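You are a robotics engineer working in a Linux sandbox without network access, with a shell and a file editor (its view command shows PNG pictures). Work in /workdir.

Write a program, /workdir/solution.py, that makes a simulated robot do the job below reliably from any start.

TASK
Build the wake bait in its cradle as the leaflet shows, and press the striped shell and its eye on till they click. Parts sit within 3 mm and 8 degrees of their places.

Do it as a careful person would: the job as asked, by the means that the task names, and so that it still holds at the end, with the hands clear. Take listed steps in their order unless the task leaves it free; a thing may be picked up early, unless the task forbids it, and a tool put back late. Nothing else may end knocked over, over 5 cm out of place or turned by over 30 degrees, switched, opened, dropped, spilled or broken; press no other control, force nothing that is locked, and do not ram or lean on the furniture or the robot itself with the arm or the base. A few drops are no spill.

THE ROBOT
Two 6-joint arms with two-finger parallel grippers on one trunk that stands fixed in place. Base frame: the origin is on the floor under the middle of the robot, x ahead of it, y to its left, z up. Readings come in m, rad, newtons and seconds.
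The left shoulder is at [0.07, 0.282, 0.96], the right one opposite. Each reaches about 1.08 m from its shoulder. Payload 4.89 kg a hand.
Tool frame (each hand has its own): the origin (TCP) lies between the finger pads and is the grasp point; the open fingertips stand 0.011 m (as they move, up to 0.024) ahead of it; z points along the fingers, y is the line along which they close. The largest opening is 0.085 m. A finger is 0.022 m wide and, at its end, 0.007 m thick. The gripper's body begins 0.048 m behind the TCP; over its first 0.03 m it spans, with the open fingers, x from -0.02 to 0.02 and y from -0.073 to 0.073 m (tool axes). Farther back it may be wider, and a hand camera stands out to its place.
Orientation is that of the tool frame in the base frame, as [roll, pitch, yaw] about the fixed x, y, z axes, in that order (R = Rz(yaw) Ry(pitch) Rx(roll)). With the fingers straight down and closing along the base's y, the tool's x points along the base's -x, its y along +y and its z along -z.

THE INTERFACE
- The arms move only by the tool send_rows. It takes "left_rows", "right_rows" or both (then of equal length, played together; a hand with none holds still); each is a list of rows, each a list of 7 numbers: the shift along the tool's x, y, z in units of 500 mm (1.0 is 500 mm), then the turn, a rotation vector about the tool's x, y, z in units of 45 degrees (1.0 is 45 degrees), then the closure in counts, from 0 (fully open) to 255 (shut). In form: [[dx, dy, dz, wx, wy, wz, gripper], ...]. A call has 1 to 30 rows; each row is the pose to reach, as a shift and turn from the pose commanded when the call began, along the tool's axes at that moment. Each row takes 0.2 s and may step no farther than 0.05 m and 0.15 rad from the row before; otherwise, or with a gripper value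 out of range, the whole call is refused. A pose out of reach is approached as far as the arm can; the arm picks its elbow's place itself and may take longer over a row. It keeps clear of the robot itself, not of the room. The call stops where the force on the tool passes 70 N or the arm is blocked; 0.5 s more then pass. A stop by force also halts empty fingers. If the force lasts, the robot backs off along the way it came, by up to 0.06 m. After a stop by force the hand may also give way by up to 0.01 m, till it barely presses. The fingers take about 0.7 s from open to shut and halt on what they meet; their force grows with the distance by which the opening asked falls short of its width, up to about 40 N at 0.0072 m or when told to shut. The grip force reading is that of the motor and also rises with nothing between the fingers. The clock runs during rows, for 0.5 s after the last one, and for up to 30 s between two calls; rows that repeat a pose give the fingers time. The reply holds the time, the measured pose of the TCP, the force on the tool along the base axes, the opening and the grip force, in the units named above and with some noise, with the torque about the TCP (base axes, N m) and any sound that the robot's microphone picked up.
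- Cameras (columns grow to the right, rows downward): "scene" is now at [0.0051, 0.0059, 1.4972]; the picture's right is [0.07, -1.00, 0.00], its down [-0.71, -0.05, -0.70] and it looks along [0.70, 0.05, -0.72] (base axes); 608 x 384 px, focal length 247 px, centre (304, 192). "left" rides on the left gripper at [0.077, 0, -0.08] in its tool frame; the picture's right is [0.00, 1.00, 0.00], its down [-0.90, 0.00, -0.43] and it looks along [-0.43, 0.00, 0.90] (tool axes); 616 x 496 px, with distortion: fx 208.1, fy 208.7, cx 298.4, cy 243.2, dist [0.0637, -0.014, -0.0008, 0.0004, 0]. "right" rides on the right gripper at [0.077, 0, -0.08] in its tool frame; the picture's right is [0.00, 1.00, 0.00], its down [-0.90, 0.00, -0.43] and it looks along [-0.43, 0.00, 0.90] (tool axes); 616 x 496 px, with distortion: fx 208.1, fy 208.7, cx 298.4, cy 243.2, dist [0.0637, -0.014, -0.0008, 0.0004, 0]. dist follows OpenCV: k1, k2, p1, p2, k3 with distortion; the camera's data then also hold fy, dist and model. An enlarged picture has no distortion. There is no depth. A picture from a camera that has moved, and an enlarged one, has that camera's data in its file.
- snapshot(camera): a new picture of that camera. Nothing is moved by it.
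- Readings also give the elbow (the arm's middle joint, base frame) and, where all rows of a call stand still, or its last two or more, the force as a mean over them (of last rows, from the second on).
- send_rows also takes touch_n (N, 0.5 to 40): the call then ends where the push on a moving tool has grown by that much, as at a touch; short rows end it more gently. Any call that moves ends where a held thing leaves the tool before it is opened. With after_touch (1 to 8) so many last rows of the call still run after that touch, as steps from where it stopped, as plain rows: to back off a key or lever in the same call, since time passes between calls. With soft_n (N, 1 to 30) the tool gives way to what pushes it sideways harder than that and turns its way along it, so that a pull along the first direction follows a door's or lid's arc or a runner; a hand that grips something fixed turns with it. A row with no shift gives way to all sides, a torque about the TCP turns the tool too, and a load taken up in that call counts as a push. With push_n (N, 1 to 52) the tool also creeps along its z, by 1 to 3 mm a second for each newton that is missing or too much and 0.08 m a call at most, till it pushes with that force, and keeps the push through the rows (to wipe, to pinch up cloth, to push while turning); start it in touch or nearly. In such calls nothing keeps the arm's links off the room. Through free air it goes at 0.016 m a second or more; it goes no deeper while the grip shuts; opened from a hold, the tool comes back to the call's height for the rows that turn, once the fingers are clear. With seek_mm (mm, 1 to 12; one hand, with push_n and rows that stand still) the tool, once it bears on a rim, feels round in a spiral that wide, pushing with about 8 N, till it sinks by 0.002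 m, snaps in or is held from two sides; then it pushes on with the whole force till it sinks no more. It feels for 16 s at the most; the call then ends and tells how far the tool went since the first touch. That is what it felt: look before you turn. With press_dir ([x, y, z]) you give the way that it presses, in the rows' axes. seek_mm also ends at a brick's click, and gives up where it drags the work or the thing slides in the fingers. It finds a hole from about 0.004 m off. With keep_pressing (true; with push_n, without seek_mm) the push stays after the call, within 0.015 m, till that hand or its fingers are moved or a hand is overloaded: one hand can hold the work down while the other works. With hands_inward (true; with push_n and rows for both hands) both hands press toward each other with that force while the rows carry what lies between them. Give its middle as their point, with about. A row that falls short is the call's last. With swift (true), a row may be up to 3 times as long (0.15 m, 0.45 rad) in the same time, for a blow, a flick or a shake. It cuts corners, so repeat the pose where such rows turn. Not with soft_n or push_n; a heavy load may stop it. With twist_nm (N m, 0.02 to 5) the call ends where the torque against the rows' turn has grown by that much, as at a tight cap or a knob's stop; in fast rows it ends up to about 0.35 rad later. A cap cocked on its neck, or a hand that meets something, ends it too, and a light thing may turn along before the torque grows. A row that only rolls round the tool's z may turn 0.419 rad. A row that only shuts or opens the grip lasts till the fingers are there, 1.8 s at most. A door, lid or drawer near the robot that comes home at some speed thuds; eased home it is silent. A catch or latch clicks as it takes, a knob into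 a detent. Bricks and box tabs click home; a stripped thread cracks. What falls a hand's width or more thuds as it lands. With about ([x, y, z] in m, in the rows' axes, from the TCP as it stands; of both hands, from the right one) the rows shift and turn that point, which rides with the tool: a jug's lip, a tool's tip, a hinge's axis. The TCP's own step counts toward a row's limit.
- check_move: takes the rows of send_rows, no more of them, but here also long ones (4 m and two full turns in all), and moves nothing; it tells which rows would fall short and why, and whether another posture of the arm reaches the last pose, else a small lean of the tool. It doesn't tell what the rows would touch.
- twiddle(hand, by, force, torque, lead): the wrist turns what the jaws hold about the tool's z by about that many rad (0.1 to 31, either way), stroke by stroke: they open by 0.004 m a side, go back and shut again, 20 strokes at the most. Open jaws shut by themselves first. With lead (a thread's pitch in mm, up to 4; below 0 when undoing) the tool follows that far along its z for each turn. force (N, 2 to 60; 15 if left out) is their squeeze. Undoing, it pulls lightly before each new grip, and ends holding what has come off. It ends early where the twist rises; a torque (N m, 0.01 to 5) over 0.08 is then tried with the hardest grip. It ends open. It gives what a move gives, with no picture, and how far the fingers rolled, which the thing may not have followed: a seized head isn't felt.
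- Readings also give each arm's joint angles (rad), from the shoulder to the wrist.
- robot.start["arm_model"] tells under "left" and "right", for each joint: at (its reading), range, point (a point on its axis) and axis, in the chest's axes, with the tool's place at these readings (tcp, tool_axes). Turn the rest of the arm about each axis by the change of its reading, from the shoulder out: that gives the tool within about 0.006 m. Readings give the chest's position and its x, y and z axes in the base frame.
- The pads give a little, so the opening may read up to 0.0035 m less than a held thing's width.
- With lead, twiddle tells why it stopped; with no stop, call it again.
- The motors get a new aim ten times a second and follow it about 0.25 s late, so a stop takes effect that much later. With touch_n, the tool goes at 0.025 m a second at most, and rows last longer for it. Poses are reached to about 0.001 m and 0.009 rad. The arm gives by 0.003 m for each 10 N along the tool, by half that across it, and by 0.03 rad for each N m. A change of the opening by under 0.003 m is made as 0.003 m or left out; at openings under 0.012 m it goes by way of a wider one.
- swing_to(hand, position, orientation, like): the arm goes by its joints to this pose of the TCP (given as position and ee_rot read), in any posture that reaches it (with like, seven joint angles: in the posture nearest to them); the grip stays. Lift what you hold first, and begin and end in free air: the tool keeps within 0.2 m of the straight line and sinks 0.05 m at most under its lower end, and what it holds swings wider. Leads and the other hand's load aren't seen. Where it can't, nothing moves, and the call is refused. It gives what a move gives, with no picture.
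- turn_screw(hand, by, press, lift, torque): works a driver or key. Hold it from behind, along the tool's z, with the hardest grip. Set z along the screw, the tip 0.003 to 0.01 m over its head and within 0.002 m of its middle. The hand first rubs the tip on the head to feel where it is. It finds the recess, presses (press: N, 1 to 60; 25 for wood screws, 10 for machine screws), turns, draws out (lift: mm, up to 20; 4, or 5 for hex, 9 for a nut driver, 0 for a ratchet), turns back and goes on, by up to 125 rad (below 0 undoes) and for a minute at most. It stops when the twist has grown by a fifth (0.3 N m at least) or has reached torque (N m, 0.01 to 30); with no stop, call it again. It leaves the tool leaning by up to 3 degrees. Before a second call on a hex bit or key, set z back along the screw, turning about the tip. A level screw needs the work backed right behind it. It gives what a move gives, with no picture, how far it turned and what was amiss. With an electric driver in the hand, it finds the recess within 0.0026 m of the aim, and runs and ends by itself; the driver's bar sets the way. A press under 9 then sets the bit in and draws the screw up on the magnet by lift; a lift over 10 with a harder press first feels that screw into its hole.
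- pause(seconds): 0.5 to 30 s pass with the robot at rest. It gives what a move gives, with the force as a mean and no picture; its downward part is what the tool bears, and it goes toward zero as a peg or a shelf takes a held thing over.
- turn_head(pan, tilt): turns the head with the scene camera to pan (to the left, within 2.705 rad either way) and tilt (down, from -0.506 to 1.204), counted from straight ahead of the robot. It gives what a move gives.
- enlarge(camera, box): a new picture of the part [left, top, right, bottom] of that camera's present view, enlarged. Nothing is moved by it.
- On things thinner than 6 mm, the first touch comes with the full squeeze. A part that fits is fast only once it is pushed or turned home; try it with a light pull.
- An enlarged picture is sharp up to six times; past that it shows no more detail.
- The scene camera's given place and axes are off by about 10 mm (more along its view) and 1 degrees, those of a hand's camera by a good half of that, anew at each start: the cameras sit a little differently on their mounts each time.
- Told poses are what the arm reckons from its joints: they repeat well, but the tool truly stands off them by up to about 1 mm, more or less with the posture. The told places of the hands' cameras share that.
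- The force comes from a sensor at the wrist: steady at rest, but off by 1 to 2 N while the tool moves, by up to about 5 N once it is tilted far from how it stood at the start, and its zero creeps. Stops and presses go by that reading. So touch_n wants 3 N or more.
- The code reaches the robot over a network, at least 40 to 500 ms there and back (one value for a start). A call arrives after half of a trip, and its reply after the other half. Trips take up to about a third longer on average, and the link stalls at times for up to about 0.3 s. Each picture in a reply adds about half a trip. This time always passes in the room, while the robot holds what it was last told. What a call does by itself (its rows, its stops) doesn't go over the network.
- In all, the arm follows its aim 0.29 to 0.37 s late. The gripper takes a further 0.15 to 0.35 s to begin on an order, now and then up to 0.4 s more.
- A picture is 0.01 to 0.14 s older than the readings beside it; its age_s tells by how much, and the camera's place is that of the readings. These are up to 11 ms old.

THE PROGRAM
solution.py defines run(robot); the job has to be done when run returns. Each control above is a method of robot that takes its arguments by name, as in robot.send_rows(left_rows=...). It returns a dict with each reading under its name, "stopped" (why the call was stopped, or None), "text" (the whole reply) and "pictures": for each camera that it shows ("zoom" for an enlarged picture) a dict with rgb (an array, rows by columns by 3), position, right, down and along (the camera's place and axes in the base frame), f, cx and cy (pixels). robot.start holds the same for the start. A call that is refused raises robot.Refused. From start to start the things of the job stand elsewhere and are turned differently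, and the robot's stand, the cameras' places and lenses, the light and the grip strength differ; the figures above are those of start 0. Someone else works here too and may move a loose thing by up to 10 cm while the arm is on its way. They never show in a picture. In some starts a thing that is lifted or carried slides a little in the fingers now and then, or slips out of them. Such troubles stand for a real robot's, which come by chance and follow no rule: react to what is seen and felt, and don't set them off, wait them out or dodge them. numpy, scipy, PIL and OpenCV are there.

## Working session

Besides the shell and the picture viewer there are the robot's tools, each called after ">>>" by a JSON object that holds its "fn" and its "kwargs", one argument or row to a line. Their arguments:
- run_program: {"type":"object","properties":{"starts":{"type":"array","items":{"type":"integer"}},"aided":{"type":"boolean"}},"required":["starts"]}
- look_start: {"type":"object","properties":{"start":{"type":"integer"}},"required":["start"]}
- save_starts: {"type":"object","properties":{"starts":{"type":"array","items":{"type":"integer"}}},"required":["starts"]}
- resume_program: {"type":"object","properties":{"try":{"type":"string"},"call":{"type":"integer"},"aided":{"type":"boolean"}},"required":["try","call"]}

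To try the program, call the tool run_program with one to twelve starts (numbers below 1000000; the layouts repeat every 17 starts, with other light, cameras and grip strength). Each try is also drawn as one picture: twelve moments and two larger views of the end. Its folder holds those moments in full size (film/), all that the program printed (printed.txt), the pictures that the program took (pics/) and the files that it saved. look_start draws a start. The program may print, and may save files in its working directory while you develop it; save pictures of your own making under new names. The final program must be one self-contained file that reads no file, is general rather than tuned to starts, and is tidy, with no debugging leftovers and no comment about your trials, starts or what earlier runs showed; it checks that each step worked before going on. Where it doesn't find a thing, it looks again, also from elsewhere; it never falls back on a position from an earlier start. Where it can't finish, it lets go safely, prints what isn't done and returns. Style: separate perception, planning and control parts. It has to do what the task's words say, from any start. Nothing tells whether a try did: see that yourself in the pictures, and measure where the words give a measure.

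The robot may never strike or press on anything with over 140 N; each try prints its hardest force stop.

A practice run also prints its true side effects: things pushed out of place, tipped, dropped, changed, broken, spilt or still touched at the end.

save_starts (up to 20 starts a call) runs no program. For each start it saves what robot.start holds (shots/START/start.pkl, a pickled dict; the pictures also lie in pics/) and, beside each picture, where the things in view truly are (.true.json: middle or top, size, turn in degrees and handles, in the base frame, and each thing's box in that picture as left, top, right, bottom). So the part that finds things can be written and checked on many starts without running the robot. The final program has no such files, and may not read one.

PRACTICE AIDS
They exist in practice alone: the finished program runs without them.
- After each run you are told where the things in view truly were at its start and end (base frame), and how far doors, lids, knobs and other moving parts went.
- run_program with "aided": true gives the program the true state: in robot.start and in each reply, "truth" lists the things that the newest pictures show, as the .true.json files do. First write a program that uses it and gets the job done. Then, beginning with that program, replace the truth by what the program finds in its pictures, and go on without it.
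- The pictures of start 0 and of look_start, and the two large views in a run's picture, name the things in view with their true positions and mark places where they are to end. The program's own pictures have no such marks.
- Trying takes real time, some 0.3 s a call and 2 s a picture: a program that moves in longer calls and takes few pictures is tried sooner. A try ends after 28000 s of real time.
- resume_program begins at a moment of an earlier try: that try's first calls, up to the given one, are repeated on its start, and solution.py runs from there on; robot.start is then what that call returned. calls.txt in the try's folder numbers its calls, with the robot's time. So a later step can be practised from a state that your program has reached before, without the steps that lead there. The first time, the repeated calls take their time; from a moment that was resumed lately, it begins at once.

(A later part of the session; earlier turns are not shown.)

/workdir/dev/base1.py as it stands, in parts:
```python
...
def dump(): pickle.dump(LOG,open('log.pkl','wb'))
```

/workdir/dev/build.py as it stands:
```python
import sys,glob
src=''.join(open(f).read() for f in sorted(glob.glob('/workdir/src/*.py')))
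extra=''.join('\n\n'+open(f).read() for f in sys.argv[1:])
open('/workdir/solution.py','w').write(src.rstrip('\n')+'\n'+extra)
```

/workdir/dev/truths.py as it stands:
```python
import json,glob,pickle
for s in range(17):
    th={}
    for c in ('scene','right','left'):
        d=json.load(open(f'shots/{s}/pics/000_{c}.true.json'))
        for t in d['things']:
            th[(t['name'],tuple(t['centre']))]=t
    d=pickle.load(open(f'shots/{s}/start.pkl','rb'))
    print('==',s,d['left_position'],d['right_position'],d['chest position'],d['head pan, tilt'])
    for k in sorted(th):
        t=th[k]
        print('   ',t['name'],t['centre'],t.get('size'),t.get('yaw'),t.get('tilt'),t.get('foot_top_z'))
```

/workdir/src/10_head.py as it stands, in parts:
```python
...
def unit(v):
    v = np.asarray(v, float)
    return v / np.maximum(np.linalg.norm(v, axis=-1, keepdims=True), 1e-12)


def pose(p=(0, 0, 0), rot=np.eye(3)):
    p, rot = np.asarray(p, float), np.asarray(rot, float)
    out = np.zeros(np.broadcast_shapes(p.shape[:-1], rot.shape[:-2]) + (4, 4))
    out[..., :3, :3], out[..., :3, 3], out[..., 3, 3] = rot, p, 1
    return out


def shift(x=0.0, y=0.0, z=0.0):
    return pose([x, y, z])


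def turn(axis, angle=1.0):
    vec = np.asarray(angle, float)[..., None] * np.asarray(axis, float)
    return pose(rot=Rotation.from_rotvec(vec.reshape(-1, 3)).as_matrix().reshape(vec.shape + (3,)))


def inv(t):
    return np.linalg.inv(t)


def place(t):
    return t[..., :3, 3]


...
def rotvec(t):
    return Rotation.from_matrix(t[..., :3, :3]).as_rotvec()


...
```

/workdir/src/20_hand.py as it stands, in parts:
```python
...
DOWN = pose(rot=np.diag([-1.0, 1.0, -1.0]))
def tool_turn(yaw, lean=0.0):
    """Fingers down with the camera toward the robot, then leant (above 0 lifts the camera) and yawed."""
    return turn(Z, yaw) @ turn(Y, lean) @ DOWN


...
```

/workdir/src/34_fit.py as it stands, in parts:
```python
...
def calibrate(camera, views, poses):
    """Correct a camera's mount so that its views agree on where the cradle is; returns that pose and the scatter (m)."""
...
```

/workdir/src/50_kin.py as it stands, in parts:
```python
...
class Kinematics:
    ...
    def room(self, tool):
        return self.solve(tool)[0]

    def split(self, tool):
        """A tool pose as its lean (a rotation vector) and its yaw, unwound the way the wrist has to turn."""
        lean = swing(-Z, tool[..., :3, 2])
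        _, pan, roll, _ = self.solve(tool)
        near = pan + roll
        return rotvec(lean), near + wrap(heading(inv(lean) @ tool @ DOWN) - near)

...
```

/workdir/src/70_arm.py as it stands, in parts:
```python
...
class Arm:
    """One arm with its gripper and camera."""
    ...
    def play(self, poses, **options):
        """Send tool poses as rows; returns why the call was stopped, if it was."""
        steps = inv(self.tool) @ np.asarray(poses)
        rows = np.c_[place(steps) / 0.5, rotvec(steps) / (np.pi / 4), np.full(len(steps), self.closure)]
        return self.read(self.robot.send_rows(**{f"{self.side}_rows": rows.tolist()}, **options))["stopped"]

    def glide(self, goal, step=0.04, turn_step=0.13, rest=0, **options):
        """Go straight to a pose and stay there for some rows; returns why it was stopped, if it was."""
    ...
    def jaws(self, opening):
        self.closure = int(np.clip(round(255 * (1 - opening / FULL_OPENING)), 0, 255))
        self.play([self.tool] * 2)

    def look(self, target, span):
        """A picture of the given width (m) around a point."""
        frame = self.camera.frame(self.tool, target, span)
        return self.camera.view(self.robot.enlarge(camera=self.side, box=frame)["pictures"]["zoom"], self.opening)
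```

View /tmp/m.png

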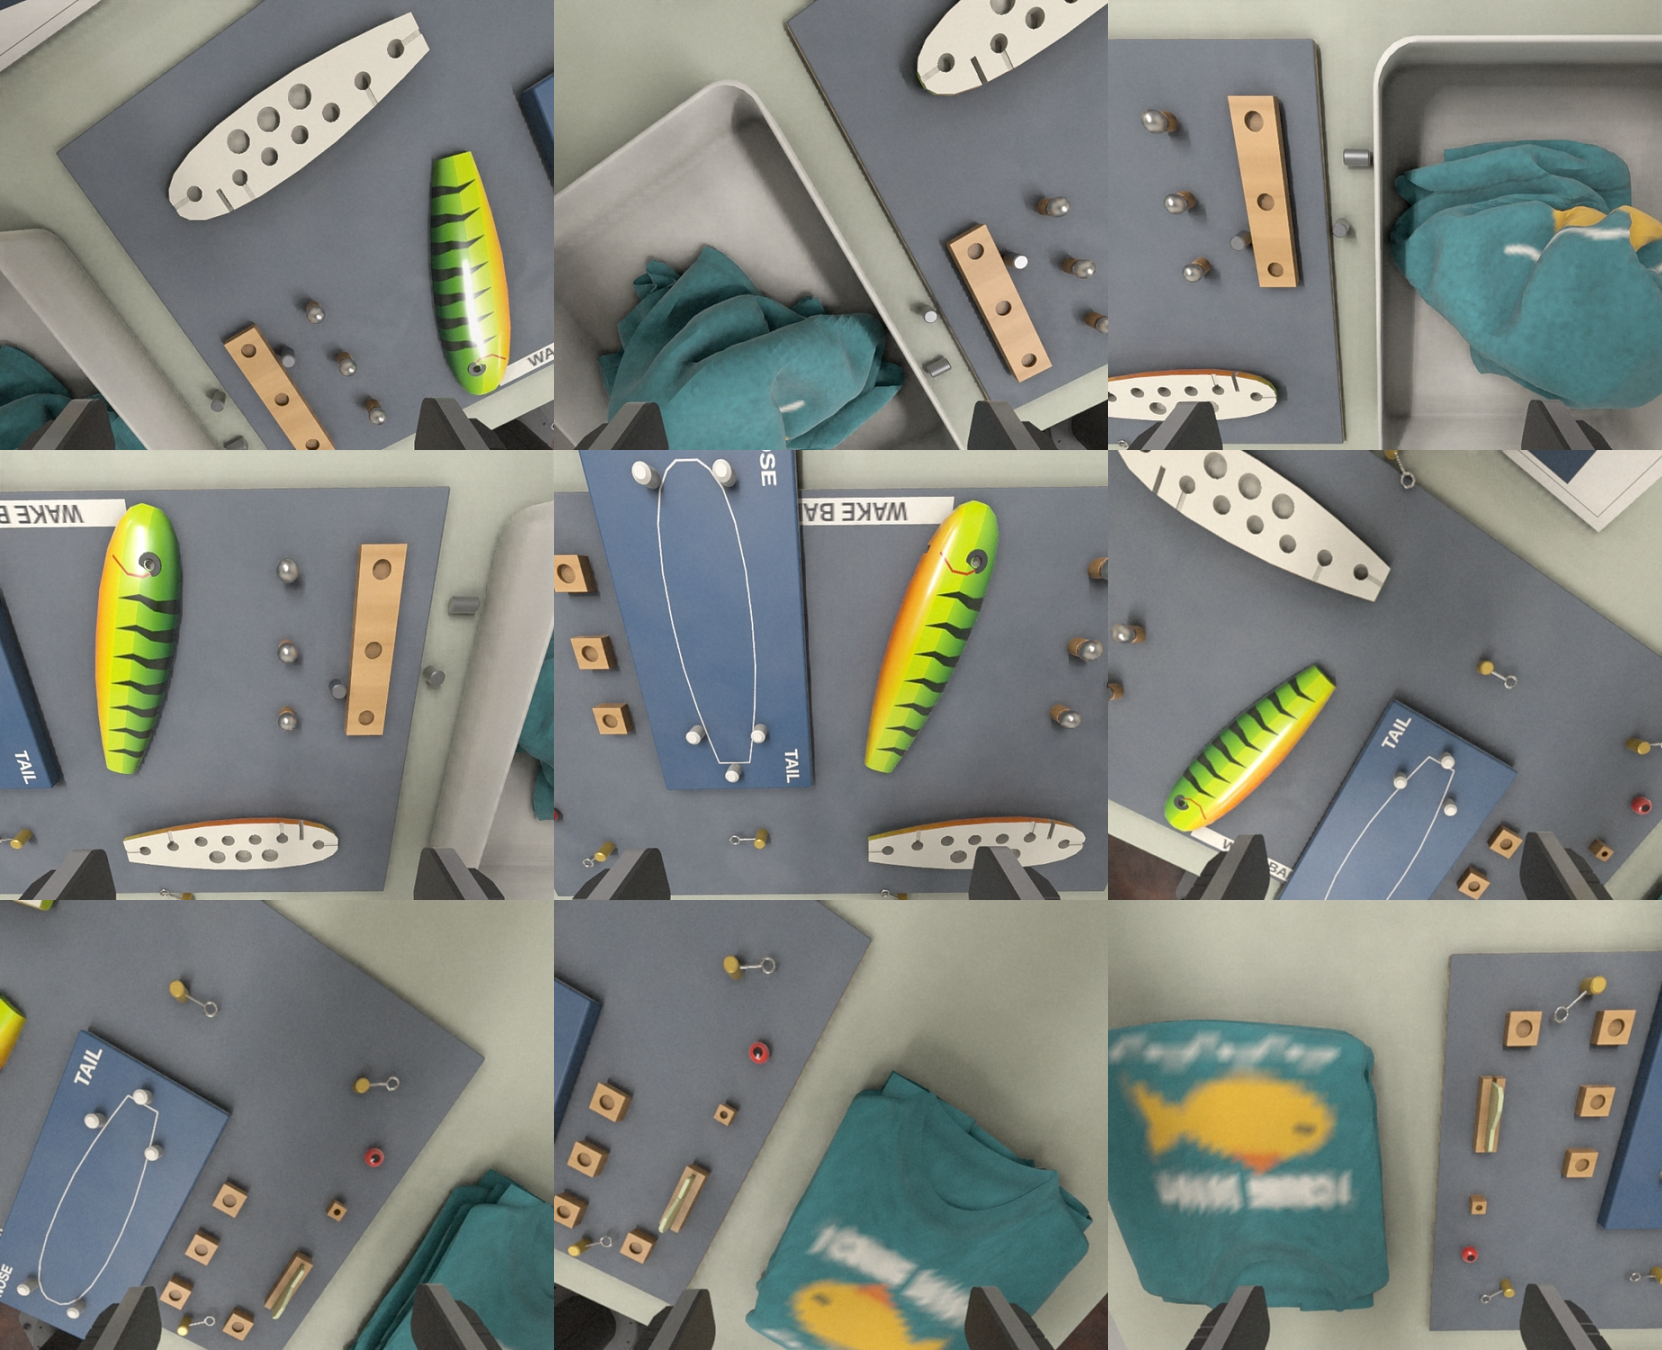

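View /tmp/m2.png

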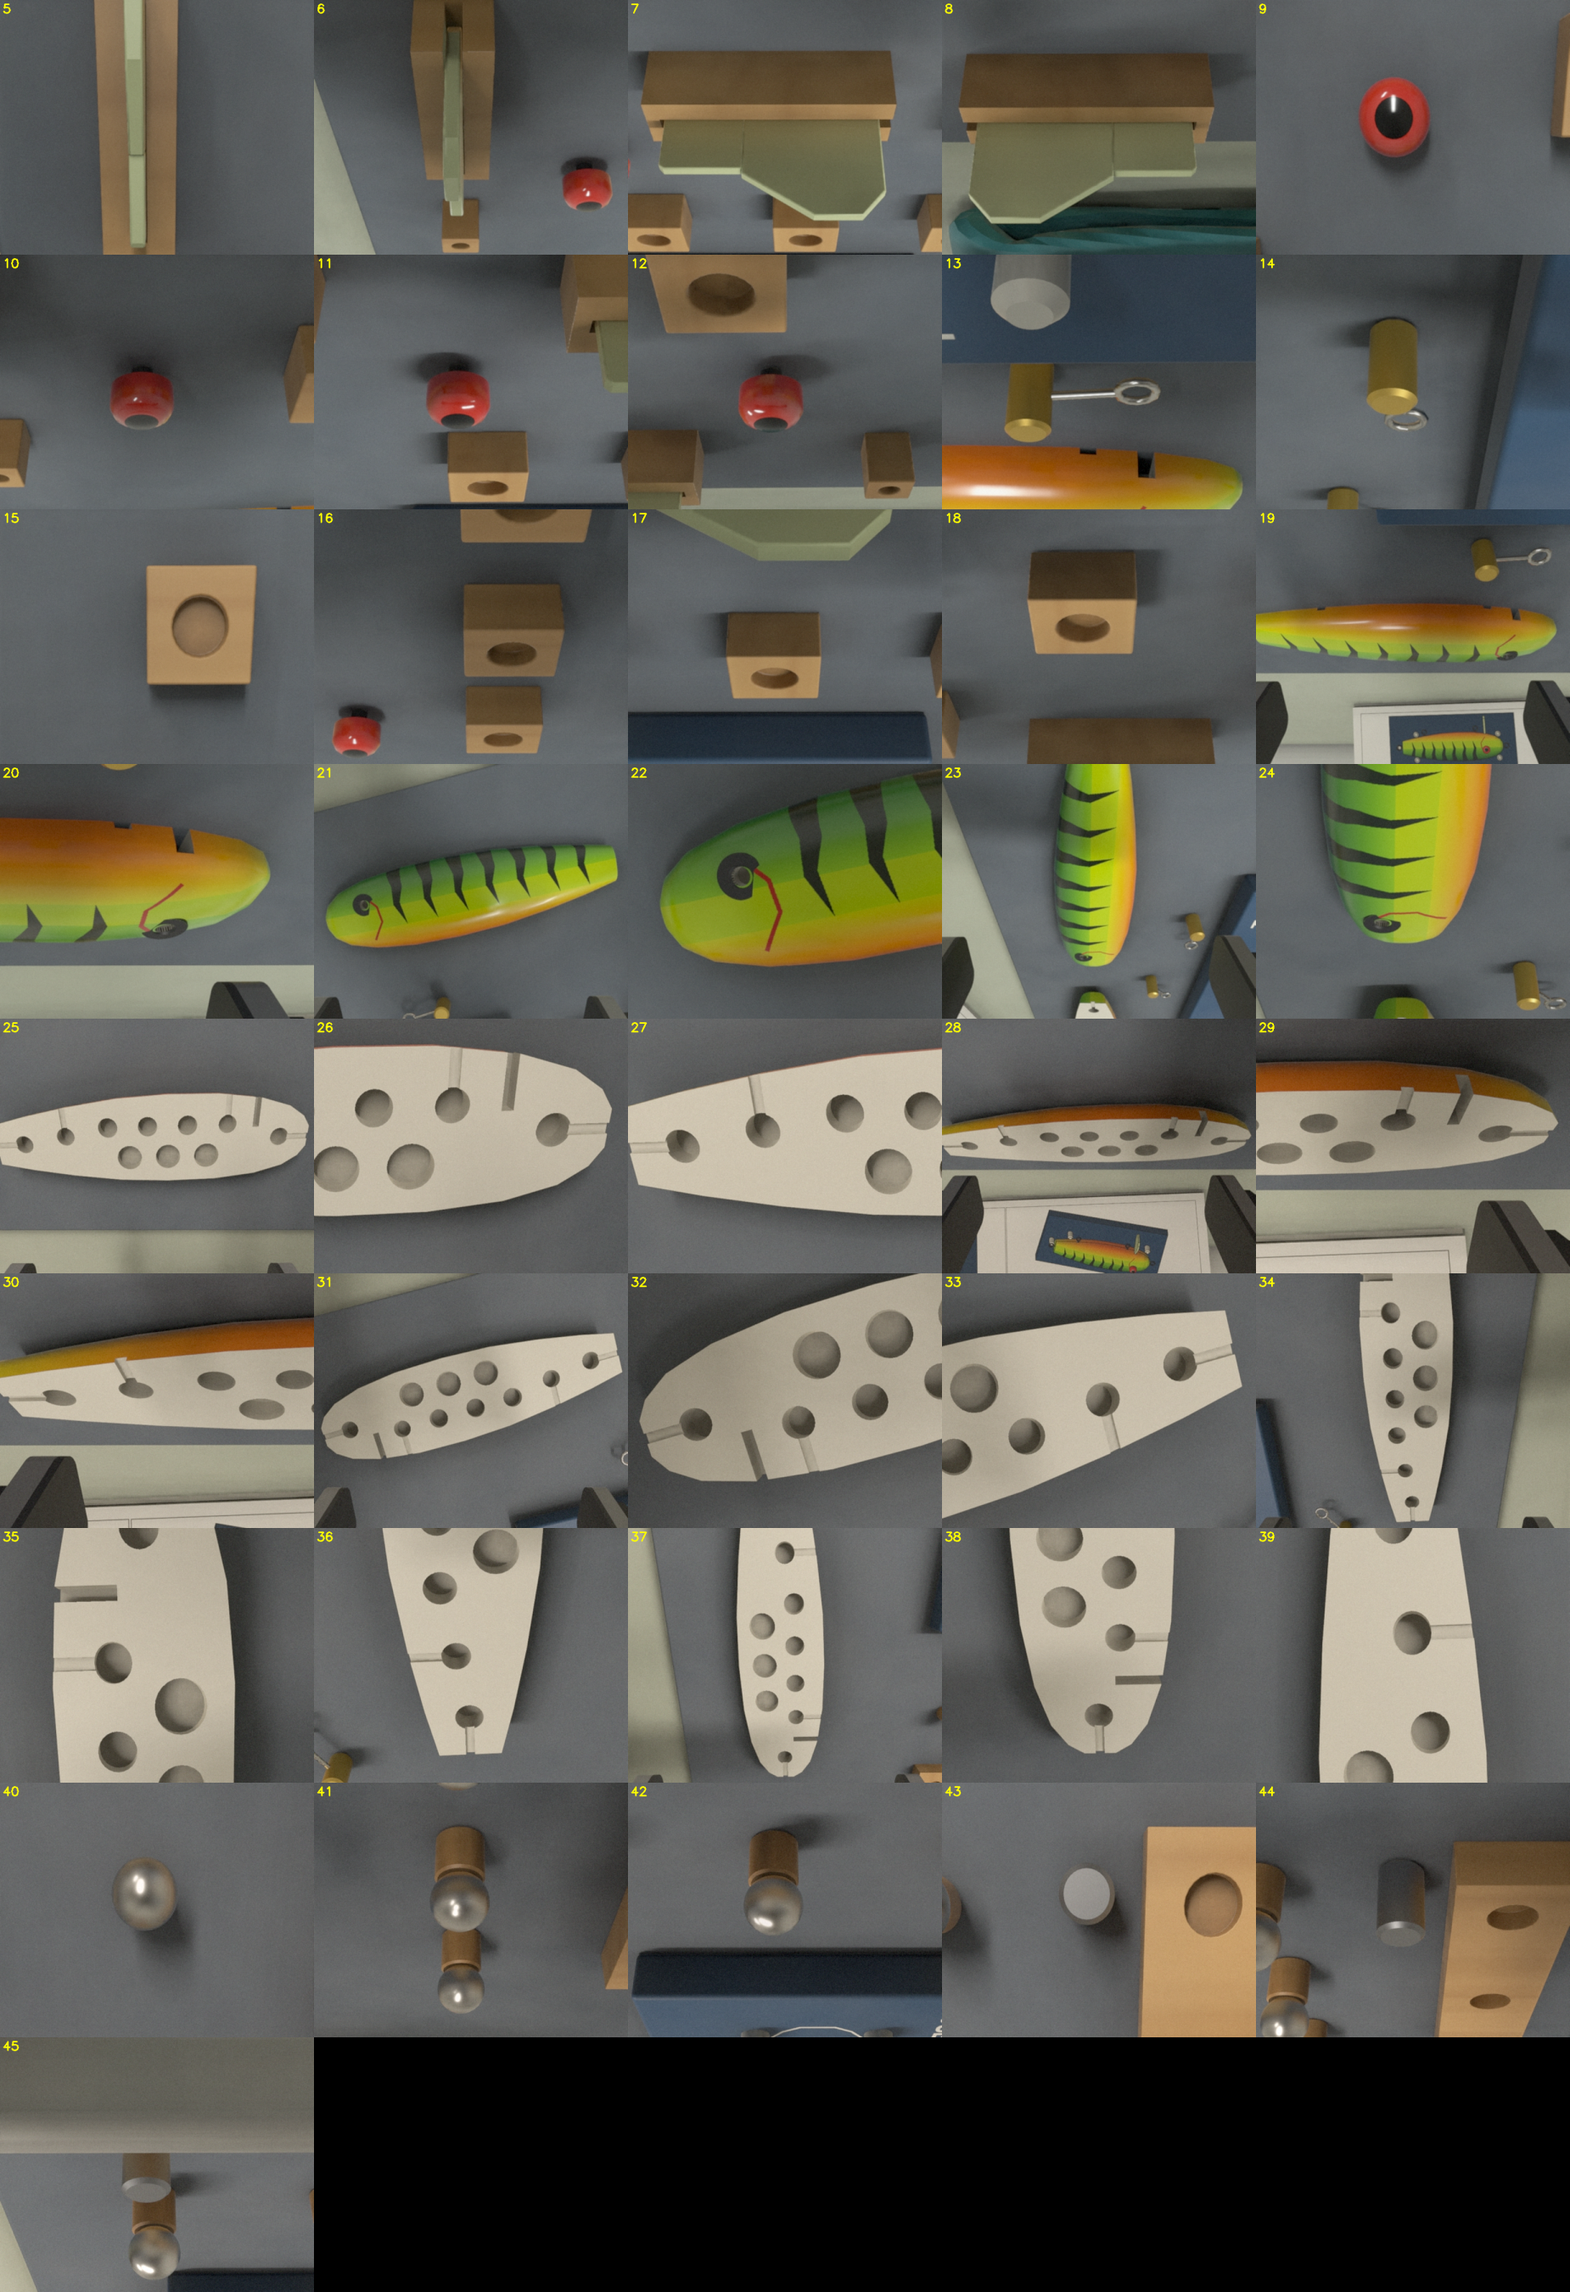

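```bash
cd /workdir && df -h /workdir /tmp | cat; du -sh runs/*; head -20 runs/006_start0/calls.txt | cut -c1-220; ls runs/006_start0/pics | head -8; cat runs/006_start0/pics/$(ls runs/006_start0/pics | grep json | tail -1); python3 dev/truths.py | sed -n 1,40p; free -g
```

```text
Filesystem      Size  Used Avail Use% Mounted on
/dev/vda        252G  1.7G   80G   3% /
/dev/vda        252G  1.7G   80G   3% /
6.7M	runs/002_start0
8.6M	runs/003_start0
66M	runs/004_start1
17M	runs/005_start1
35M	runs/006_start0
34M	runs/006_start15
34M	runs/006_start3
32M	runs/006_start5
35M	runs/006_start6
31M	runs/006_start8
1 1.9 s send_rows
2 4.2 s send_rows
3 4.2 s snapshot
4 4.3 s enlarge
5 8.4 s send_rows
6 8.4 s enlarge
7 10.1 s send_rows
8 10.2 s enlarge
9 14.3 s send_rows
10 14.3 s enlarge
11 16.2 s send_rows
12 16.2 s enlarge
13 20.9 s send_rows
14 22.4 s send_rows
15 22.4 s enlarge
16 27.2 s send_rows
17 30.6 s send_rows
18 30.7 s enlarge
19 32.6 s send_rows
20 32.6 s enlarge
000_left.json
000_left.png
000_right.json
000_right.png
000_scene.json
000_scene.png
003_scene.json
003_scene.png
{"position": [0.6621, -0.1455, 1.0406], "right": [-0.0024, 1.0, 0.0009], "down": [0.8817, 0.0018, 0.4718], "along": [0.4718, 0.0019, -0.8817], "f": 423.0, "cx": 308.0, "cy": 349.8, "age_s": 0.034}== 0 [0.5869, 0.322, 1.0372] [0.6213, -0.2253, 1.0974] [-0.0, -0.0001, 0.96] [0.065, 0.798]
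    ballast slug [0.693, 0.328, 0.745] [0.011, 0.011, 0.018] 179.0 90 [0.739, 0.752]
    ballast slug [0.742, 0.315, 0.749] [0.011, 0.011, 0.018] 104.0 0 [0.74, 0.758]
    ballast slug [0.749, 0.242, 0.758] [0.011, 0.011, 0.018] -22.0 0 [0.749, 0.767]
    diving lip [0.73, -0.22, 0.768] [0.003, 0.048, 0.035] -90.0 0 [0.751, 0.786]
    hook hanger [0.654, -0.17, 0.758] [0.034, 0.01, 0.018] -47.0 0 [0.749, 0.767]
    hook hanger [0.887, -0.049, 0.758] [0.034, 0.01, 0.018] -87.0 0 [0.749, 0.767]
    hook hanger [0.906, -0.192, 0.758] [0.034, 0.01, 0.018] -56.0 0 [0.749, 0.767]
    hook hanger [0.97, 0.09, 0.75] [0.034, 0.01, 0.018] -122.0 3 [0.74, 0.759]
    lure cradle [0.71, -0.05, 0.764] [0.24, 0.12, 0.031] 1.0 0 [0.749, 0.78]
    lure eye [0.86, -0.222, 0.756] [0.014, 0.014, 0.013] -131.0 0 [0.749, 0.762]
    pocketed lure shell [0.891, 0.155, 0.758] [0.19, 0.053, 0.018] -88.0 2 [0.748, 0.767]
    rattle ball [0.671, 0.205, 0.767] [0.014, 0.014, 0.014] -90.0 0 [0.76, 0.774]
    rattle ball [0.721, 0.205, 0.767] [0.014, 0.014, 0.014] -90.0 0 [0.76, 0.774]
    rattle ball [0.771, 0.205, 0.767] [0.014, 0.014, 0.014] -90.0 0 [0.76, 0.774]
    striped lure shell [0.726, 0.094, 0.758] [0.19, 0.053, 0.018] -17.0 0 [0.749, 0.766]
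    teal t-shirt [0.776, 0.464, 0.779] None None None None
== 1 [0.6315, 0.2514, 1.0065] [0.6245, -0.1852, 1.017] [0.0, -0.0001, 0.9601] [-0.028, 0.792]
    ballast slug [0.645, -0.021, 0.758] [0.011, 0.011, 0.018] 158.0 0 [0.749, 0.767]
    ballast slug [0.669, 0.239, 0.758] [0.011, 0.011, 0.018] -146.0 0 [0.749, 0.767]
    ballast slug [0.682, 0.314, 0.749] [0.011, 0.011, 0.018] 82.0 0 [0.74, 0.758]
    diving lip [0.73, -0.22, 0.768] [0.003, 0.048, 0.035] -90.0 0 [0.751, 0.786]
    hook hanger [0.635, -0.213, 0.758] [0.034, 0.01, 0.018] 25.0 0 [0.749, 0.767]
    hook hanger [0.819, -0.038, 0.758] [0.034, 0.01, 0.018] 95.0 0 [0.749, 0.767]
    hook hanger [0.832, 0.052, 0.758] [0.034, 0.01, 0.018] 130.0 0 [0.749, 0.767]
    hook hanger [0.885, -0.222, 0.758] [0.034, 0.01, 0.018] 86.0 0 [0.749, 0.767]
    lure cradle [0.736, 0.025, 0.764] [0.24, 0.12, 0.031] -90.0 0 [0.749, 0.78]
    lure eye [0.778, -0.183, 0.756] [0.014, 0.014, 0.013] 37.0 0 [0.749, 0.762]
    pocketed lure shell [0.891, 0.155, 0.758] [0.19, 0.053, 0.018] -88.0 2 [0.748, 0.767]
    rattle ball [0.671, 0.205, 0.767] [0.014, 0.014, 0.014] -90.0 0 [0.76, 0.774]
    rattle ball [0.721, 0.205, 0.767] [0.014, 0.014, 0.014] -90.0 0 [0.76, 0.774]
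    rattle ball [0.771, 0.205, 0.767] [0.014, 0.014, 0.014] -90.0 0 [0.76, 0.774]
    striped lure shell [0.891, -0.085, 0.758] [0.19, 0.053, 0.018] -92.0 0 [0.749, 0.766]
    teal t-shirt [0.776, 0.464, 0.779] None None None None
== 2 [0.5116, 0.2286, 1.0943] [0.5439, -0.1357, 1.0678] [-0.0, 0.0, 0.9602] [0.051, 0.747]
    ballast slug [0.696, 0.179, 0.758] [0.011, 0.011, 0.018] -89.0 0 [0.749, 0.767]
    ballast slug [0.751, 0.303, 0.758] [0.011, 0.011, 0.018] -15.0 0 [0.749, 0.767]
    ballast slug [0.845, 0.295, 0.758] [0.011, 0.011, 0.018] 40.0 0 [0.749, 0.767]
    diving lip [0.78, -0.22, 0.768] [0.003, 0.048, 0.035] -90.0 0 [0.751, 0.786]
    hook hanger [0.689, -0.028, 0.758] [0.034, 0.01, 0.018] 29.0 0 [0.749, 0.767]
               total        used        free      shared  buff/cache   available
Mem:               3           0           3           0           0           3
Swap:              0           0           0
```

```bash
cd /workdir && cat > dev/x0.py <<'E'
import pickle,base64,zlib
np.set_printoptions(precision=2,suppress=True,linewidth=170)
LOG=[]
def desc(T): return f"{place(T)*1e3} rpy {Rotation.from_matrix(T[:3,:3]).as_euler('xyz',degrees=True)}"
def shot(arm,tag,target,span):
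    v=arm.look(target,span)
    LOG.append(dict(rgb=v.rgb,f=v.f,cx=v.centre[0]+.5,cy=v.centre[1]+.5,camera=v.camera,tool=v.tool,w=arm.opening,tag=tag,hand=arm.side))
    return v
def save(**kw):
    pickle.dump(LOG,open('log.pkl','wb')); pickle.dump(kw,open('state.pkl','wb'))
def aim(arm,target,dist,yaw,lean,off,side=0):
    R=tool_turn(yaw,lean); a=0.445+off
    T=pose(target-R[:3,:3]@(unit([-np.sin(a),side,np.cos(a)])*dist+place(arm.camera.mount)),R[:3,:3])
    if arm.kin.room(T)<0.003: print('no reach',arm.side,target,yaw,lean); return False
    s=arm.glide(T,rest=2)
    if s: print(s)
    return True
def truth(arm):
    r=arm.robot.snapshot(camera=arm.side)
    return r.get('truth')
def show_truth(arm,*names):
    for t in truth(arm):
        if any(n in t['name'] for n in names): print('   truth',t['name'],t['centre'],t.get('yaw'),t.get('tilt'),t.get('foot_top_z'),{k:v for k,v in t.items() if k not in('name','centre','yaw','tilt','foot_top_z','size','box')})
def tell(arm,what):
    r=arm.reply; print(what,desc(arm.tool),'F',arm.force,'w %.1f'%(arm.opening*1e3),'g',r[arm.side+'_finger_force'],'|',r['stopped'],'|',[k for k in r if 'sound' in k], [l for l in r['text'].split('\n') if not l.startswith(('left_','right_','clock','chest','head'))][:4])
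def park(a): a.glide(pose([0.42,0.45*(1 if a.side=='left' else -1),1.08])@DOWN)
def up(a,z=0.9):
    a.glide(shift(z=max(0,z-a.tool[2,3]))@a.tool)
def cal(a,C):
    s=1 if a.side=='left' else -1; V=[];P=[]
    for dist,yaw,lean,off in ((0.26,0,-0.1,-0.05),(0.2,0,-0.45,0.05),(0.24,s*1.4,-0.4,0.0),(0.22,s*1.4,0.0,-0.4),(0.22,s*2.6,0.15,-0.1),(0.24,-s*1.3,0.1,-0.1)):
        if aim(a,place(C),dist,yaw,lean,off):
            v=shot(a,'cradle',place(C),0.27); f=fit(CRADLE,C,[v],(12,6,3,1.5,0.8),(20,20,20,3,3,10)); V.append(v);P.append(f.pose); print(desc(f.pose),f.support)
    C,sc=calibrate(a.camera,V,P); print('cal',desc(C),sc,desc(inv(a.camera.told_mount)@a.camera.mount))
    return C
E
cat > dev/x1.py <<'E'
def run(robot):
    L,R=Arm(robot,'left'),Arm(robot,'right')
    C0=shift(0.736,0.025,0.764)@turn(Z,-np.pi/2)
    park(L);park(R); Cs={}
    for a,s in((L,1),(R,-1)):
        Cs[a.side]=cal(a,C0); a.jaws(0)
        for p,yaw in(((0.736,0.025,0.764),0),((0.736,0.025,0.764),s*1.5),((0.736,0.025,0.764),s*2.8),((0.65,s*0.12,0.749),0),((0.84,s*0.18,0.749),0),((0.94,s*0.05,0.749),s*1.5)):
            up(a,0.85); T=shift(*p)@shift(z=0.0243)@tool_turn(yaw)
            a.glide(shift(z=0.07)@T); a.glide(shift(z=0.006)@T,rest=2); f0=a.force
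            a.glide(shift(z=-0.004)@T,step=0.0008,touch_n=3)
            z1=a.tool[2,3]; f1=a.force-f0; a.play([a.tool]*3)
            print('touch',a.side,p,yaw,'dz %.2f'%((z1-T[2,3])*1e3),f1,'dz %.2f'%((a.tool[2,3]-T[2,3])*1e3),a.force-f0,a.reply['clock'])
        up(a); a.jaws(0.085); park(a)
    save(mL=L.camera.mount,mR=R.camera.mount,Cs=Cs,start={k:v for k,v in robot.start.items() if k!='truth'})
E
python3 dev/build.py dev/x0.py dev/x1.py
```

```text
(no output)
```

>>> {"fn": "run_program", "kwargs": {
  "starts": [1],
  "aided": true
}}

```text
start 1: the program crashed; ended at 115 s after 54 calls; force stops 0; side effects: none; picture: runs/007_start1/film.png
truly, at the start (base frame, m): lure cradle middle [0.736, 0.025, 0.764], turned -90.0 degrees; pocketed lure shell middle [0.891, 0.155, 0.758], turned -88.0 degrees; ballast slug middle [0.682, 0.314, 0.749], turned 82.0 degrees; rattle ball middle [0.671, 0.205, 0.767], turned -90.0 degrees; ballast slug middle [0.645, -0.021, 0.758], turned 158.0 degrees; rattle ball middle [0.721, 0.205, 0.767], turned -90.0 degrees; ballast slug middle [0.669, 0.239, 0.758], turned -146.0 degrees; rattle ball middle [0.771, 0.205, 0.767], turned -90.0 degrees; hook hanger middle [0.885, -0.222, 0.758], turned 86.0 degrees; hook hanger middle [0.819, -0.038, 0.758], turned 95.0 degrees; hook hanger middle [0.832, 0.052, 0.758], turned 130.0 degrees; hook hanger middle [0.635, -0.213, 0.758], turned 25.0 degrees; diving lip middle [0.73, -0.22, 0.768], turned -90.0 degrees; striped lure shell middle [0.891, -0.085, 0.758], turned -92.0 degrees; lure eye middle [0.778, -0.183, 0.756], turned 37.0 degrees; teal t-shirt middle [0.776, 0.464, 0.779], its own corners (two of the hem, then the upper outer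 ends) [[0.771, 0.383, 0.746], [0.753, 0.459, 0.745], [0.874, 0.48, 0.745], [0.703, 0.403, 0.747]], the middle of its top edge [0.829, 0.555, 0.746], 17% lying open
truly, at the end (base frame, m): lure cradle middle [0.736, 0.025, 0.764], turned -90.0 degrees; pocketed lure shell middle [0.891, 0.155, 0.758], turned -88.0 degrees; ballast slug middle [0.682, 0.314, 0.749], turned 82.0 degrees; rattle ball middle [0.671, 0.205, 0.767], turned -90.0 degrees; ballast slug middle [0.645, -0.021, 0.758], turned 158.0 degrees; rattle ball middle [0.721, 0.205, 0.767], turned -90.0 degrees; ballast slug middle [0.669, 0.239, 0.758], turned -146.0 degrees; rattle ball middle [0.771, 0.205, 0.767], turned -90.0 degrees; hook hanger middle [0.885, -0.222, 0.758], turned 86.0 degrees; hook hanger middle [0.819, -0.038, 0.758], turned 95.0 degrees; hook hanger middle [0.832, 0.052, 0.758], turned 130.0 degrees; hook hanger middle [0.635, -0.213, 0.758], turned 25.0 degrees; diving lip middle [0.73, -0.22, 0.768], turned -90.0 degrees; striped lure shell middle [0.891, -0.085, 0.758], turned -92.0 degrees; lure eye middle [0.778, -0.183, 0.756], turned 37.0 degrees; wake bait kit board middle [0.796, 0.025, 0.752], turned -90.0 degrees
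[733.77  21.46 766.06] rpy [ -0.16  -0.18 -90.01] 1.0
[733.86  21.89 765.29] rpy [ -0.08  -0.2  -90.05] 1.0
[738.35  21.53 765.41] rpy [  0.35  -0.17 -90.26] 1.0
[738.36  21.21 766.25] rpy [  0.11   0.41 -90.06] 1.0
[739.03  25.35 766.6 ] rpy [  0.12   0.61 -90.08] 1.0
[732.83  25.28 766.33] rpy [ -0.36   0.21 -90.06] 1.0
cal [736.03  24.3  765.36] rpy [  0.05   0.03 -90.06] 0.0001180997303936346 [1.26 0.92 1.64] rpy [-0.15  0.35  0.14]
touch left (0.736, 0.025, 0.764) 0 dz 0.30 [-0.67 -0.14  1.17] dz 0.30 [-0.74 -0.08  0.61] 45.1
touch left (0.736, 0.025, 0.764) 1.5 dz 0.00 [0.01 0.5  0.68] dz 0.00 [0.02 0.58 0.67] 55.8
touch left (0.736, 0.025, 0.764) 2.8 dz 20.20 [0.2 0.  0.1] dz 20.30 [ 0.26 -0.04  0.09] 77.4
touch left (0.65, 0.12, 0.749) 0 dz -0.80 [-0.19 -0.24  0.15] dz -0.80 [-0.31 -0.02  0.23] 92.0
touch left (0.84, 0.18, 0.749) 0 dz -0.90 [0.2  0.75 0.58] dz -0.90 [0.33 0.79 0.23] 101.6
Traceback (most recent call last):
  File "solution.py", line 648, in run
    a.glide(shift(z=-0.004)@T,step=0.0008,touch_n=3)
    ~~~~~~~^^^^^^^^^^^^^^^^^^^^^^^^^^^^^^^^^^^^^^^^^
  File "solution.py", line 587, in glide
    stopped = self.play(poses[i:i + 20], **options)
  File "solution.py", line 581, in play
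    return self.read(self.robot.send_rows(**{f"{self.side}_rows": rows.tolist()}, **options))["stopped"]
                     ~~~~~~~~~~~~~~~~~~~~^^^^^^^^^^^^^^^^^^^^^^^^^^^^^^^^^^^^^^^^^^^^^^^^^^^
Refused: row 1 steps farther than a row can; nothing moved
```

View /workdir/runs/007_start1/film.png

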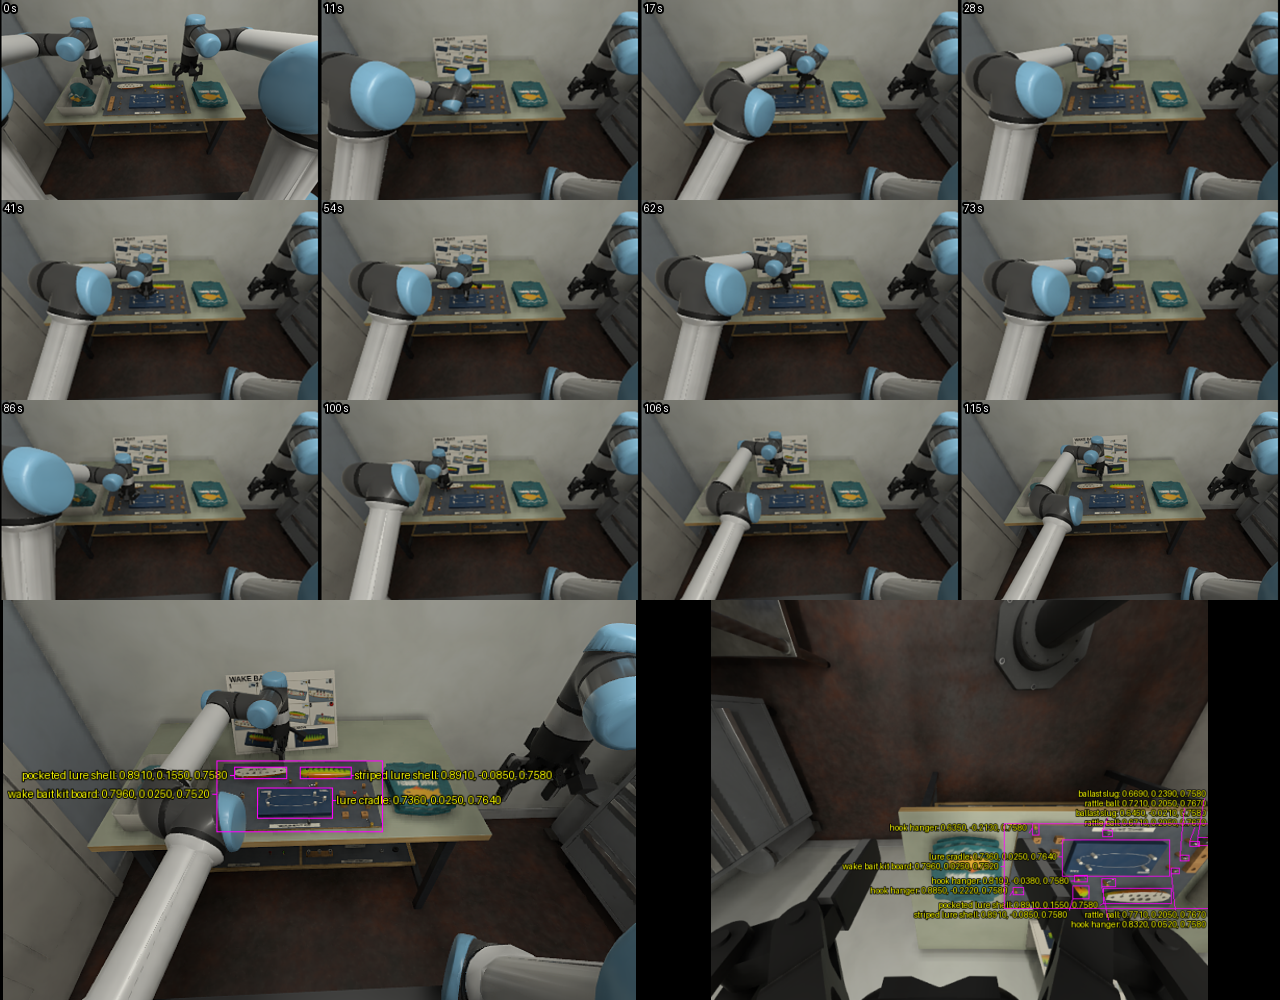

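```bash
cd /workdir && cat > dev/x1.py <<'E'
_play=Arm.play
def play(self,poses,**o):
    s=_play(self,poses,**o)
    e=inv(self.tool)@poses[-1]
    if not s and (np.linalg.norm(place(e))>0.003 or np.linalg.norm(rotvec(e))>0.03): print('SHORT',desc(e),self.reply['text'][:400],self.reply[self.side+'_joint angles']); return 'short'
    return s
Arm.play=play
def run(robot):
    L,R=Arm(robot,'left'),Arm(robot,'right')
    C0=shift(0.736,0.025,0.764)@turn(Z,-np.pi/2)
    park(L);park(R); Cs={}
    for a,s in((L,1),(R,-1)):
        Cs[a.side]=cal(a,C0); a.jaws(0)
        for p,yaw in(((0.736,0.025,0.764),s*1.5),((0.736,0.025,0.764),s*2.8),((0.736,0.025,0.764),0),((0.65,s*0.12,0.749),0),((0.84,s*0.12,0.749),0),((0.93,s*0.27,0.749),s*1.5),((0.99,s*0.36,0.74),s*1.5)):
            up(a,0.85); T=shift(*p)@shift(z=0.0243)@tool_turn(yaw)
            if a.kin.room(T)<0: print('no reach'); continue
            if a.glide(shift(z=0.07)@T) or a.glide(shift(z=0.006)@T,rest=2): continue
            f0=a.force
            a.glide(shift(z=-0.004)@T,step=0.0008,touch_n=3)
            z1=a.tool[2,3]; f1=a.force-f0; a.play([a.tool]*3)
            print('touch',a.side,p,yaw,'dz %.2f'%((z1-T[2,3])*1e3),f1,'dz %.2f'%((a.tool[2,3]-T[2,3])*1e3),a.force-f0,a.reply['clock'])
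        up(a); a.jaws(0.085); park(a)
    save(mL=L.camera.mount,mR=R.camera.mount,Cs=Cs,start={k:v for k,v in robot.start.items() if k!='truth'})
E
python3 dev/build.py dev/x0.py dev/x1.py
```

```text
(no output)
```

>>> {"fn": "run_program", "kwargs": {
  "starts": [1],
  "aided": true
}}

```text
start 1: the program ran to its end; ended at 192 s after 92 calls; force stops 0; side effects: none; picture: runs/008_start1/film.png
truly, at the start (base frame, m): lure cradle middle [0.736, 0.025, 0.764], turned -90.0 degrees; pocketed lure shell middle [0.891, 0.155, 0.758], turned -88.0 degrees; ballast slug middle [0.682, 0.314, 0.749], turned 82.0 degrees; rattle ball middle [0.671, 0.205, 0.767], turned -90.0 degrees; ballast slug middle [0.645, -0.021, 0.758], turned 158.0 degrees; rattle ball middle [0.721, 0.205, 0.767], turned -90.0 degrees; ballast slug middle [0.669, 0.239, 0.758], turned -146.0 degrees; rattle ball middle [0.771, 0.205, 0.767], turned -90.0 degrees; hook hanger middle [0.885, -0.222, 0.758], turned 86.0 degrees; hook hanger middle [0.819, -0.038, 0.758], turned 95.0 degrees; hook hanger middle [0.832, 0.052, 0.758], turned 130.0 degrees; hook hanger middle [0.635, -0.213, 0.758], turned 25.0 degrees; diving lip middle [0.73, -0.22, 0.768], turned -90.0 degrees; striped lure shell middle [0.891, -0.085, 0.758], turned -92.0 degrees; lure eye middle [0.778, -0.183, 0.756], turned 37.0 degrees; teal t-shirt middle [0.776, 0.464, 0.779], its own corners (two of the hem, then the upper outer ends) [[0.771, 0.383, 0.746], [0.753, 0.459, 0.745], [0.874, 0.48, 0.745], [0.703, 0.403, 0.747]], the middle of its top edge [0.829, 0.555, 0.746], 17% lying open
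truly, at the end (base frame, m): lure cradle middle [0.736, 0.025, 0.764], turned -90.0 degrees; pocketed lure shell middle [0.891, 0.155, 0.758], turned -88.0 degrees; ballast slug middle [0.682, 0.314, 0.749], turned 82.0 degrees; rattle ball middle [0.671, 0.205, 0.767], turned -90.0 degrees; ballast slug middle [0.645, -0.021, 0.758], turned 158.0 degrees; rattle ball middle [0.721, 0.205, 0.767], turned -90.0 degrees; ballast slug middle [0.669, 0.239, 0.758], turned -146.0 degrees; rattle ball middle [0.771, 0.205, 0.767], turned -90.0 degrees; hook hanger middle [0.885, -0.222, 0.758], turned 86.0 degrees; hook hanger middle [0.819, -0.038, 0.758], turned 95.0 degrees; hook hanger middle [0.832, 0.052, 0.758], turned 130.0 degrees; hook hanger middle [0.635, -0.213, 0.758], turned 25.0 degrees; diving lip middle [0.73, -0.22, 0.768], turned -90.0 degrees; striped lure shell middle [0.891, -0.085, 0.758], turned -92.0 degrees; lure eye middle [0.778, -0.183, 0.756], turned 37.0 degrees
[733.77  21.46 766.06] rpy [ -0.16  -0.18 -90.01] 1.0
[733.87  21.81 765.34] rpy [ -0.08  -0.19 -90.04] 1.0
[738.35  21.59 765.45] rpy [  0.4   -0.17 -90.26] 1.0
[738.27  21.27 766.2 ] rpy [  0.11   0.32 -90.05] 1.0
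[739.24  25.4  766.33] rpy [  0.1    0.58 -90.09] 1.0
[732.72  25.39 766.44] rpy [ -0.34   0.22 -90.05] 1.0
cal [736.02  24.33 766.11] rpy [ -0.    -0.01 -90.02] 0.00011892958698548437 [1.25 1.84 0.98] rpy [-0.03  0.37  0.1 ]
touch left (0.736, 0.025, 0.764) 1.5 dz 0.20 [0.06 0.27 0.82] dz 0.20 [0.03 0.28 0.81] 47.7
no reach
touch left (0.736, 0.025, 0.764) 0 dz 0.10 [-0.47 -0.63  0.87] dz 0.10 [-0.15 -0.48  0.37] 59.4
touch left (0.65, 0.12, 0.749) 0 dz -0.70 [-0.4  -0.13  0.91] dz -0.70 [-0.32 -0.17  0.52] 68.7
touch left (0.84, 0.12, 0.749) 0 dz -0.80 [-0.44  0.48  1.22] dz -0.70 [-0.38  0.4   0.82] 78.1
touch left (0.93, 0.27, 0.749) 1.5 dz -0.60 [-0.53 -0.2   0.57] dz -0.60 [-0.32 -0.18  0.04] 89.2
no reach
[734.82  22.45 773.77] rpy [  0.06   0.12 -89.59] 1.0
[731.54  22.36 772.47] rpy [  0.09  -0.01 -89.51] 1.0
[733.43  29.06 773.11] rpy [ -0.18  -0.18 -89.61] 1.0
[733.39  24.89 773.51] rpy [ -0.01   0.31 -89.69] 1.0
[734.64  26.94 773.83] rpy [  0.05  -0.05 -89.71] 1.0
[738.92  24.43 773.57] rpy [  0.46   0.05 -89.67] 0.9934066783729402
cal [736.5   24.97 764.22] rpy [  0.05  -0.02 -90.1 ] 0.00014387627195114753 [ 3.23 -3.03  9.  ] rpy [ 0.09 -0.22  0.36]
touch right (0.736, 0.025, 0.764) -1.5 dz 0.00 [-0.16  0.03  0.97] dz 0.00 [-0.07  0.07  0.62] 141.1
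no reach
touch right (0.736, 0.025, 0.764) 0 dz -0.20 [-0.09 -0.31  0.53] dz -0.10 [-0.27 -0.49  0.15] 152.9
touch right (0.65, -0.12, 0.749) 0 dz -1.20 [-0.19  0.18  0.4 ] dz -1.20 [-0.13  0.18 -0.03] 162.4
touch right (0.84, -0.12, 0.749) 0 dz -1.20 [-0.25  0.09  1.18] dz -1.20 [0.13 0.15 0.57] 172.0
touch right (0.93, -0.27, 0.749) -1.5 dz -3.30 [-0.18  0.03  0.44] dz -3.20 [-0.12 -0.02  0.57] 183.0
no reach
```

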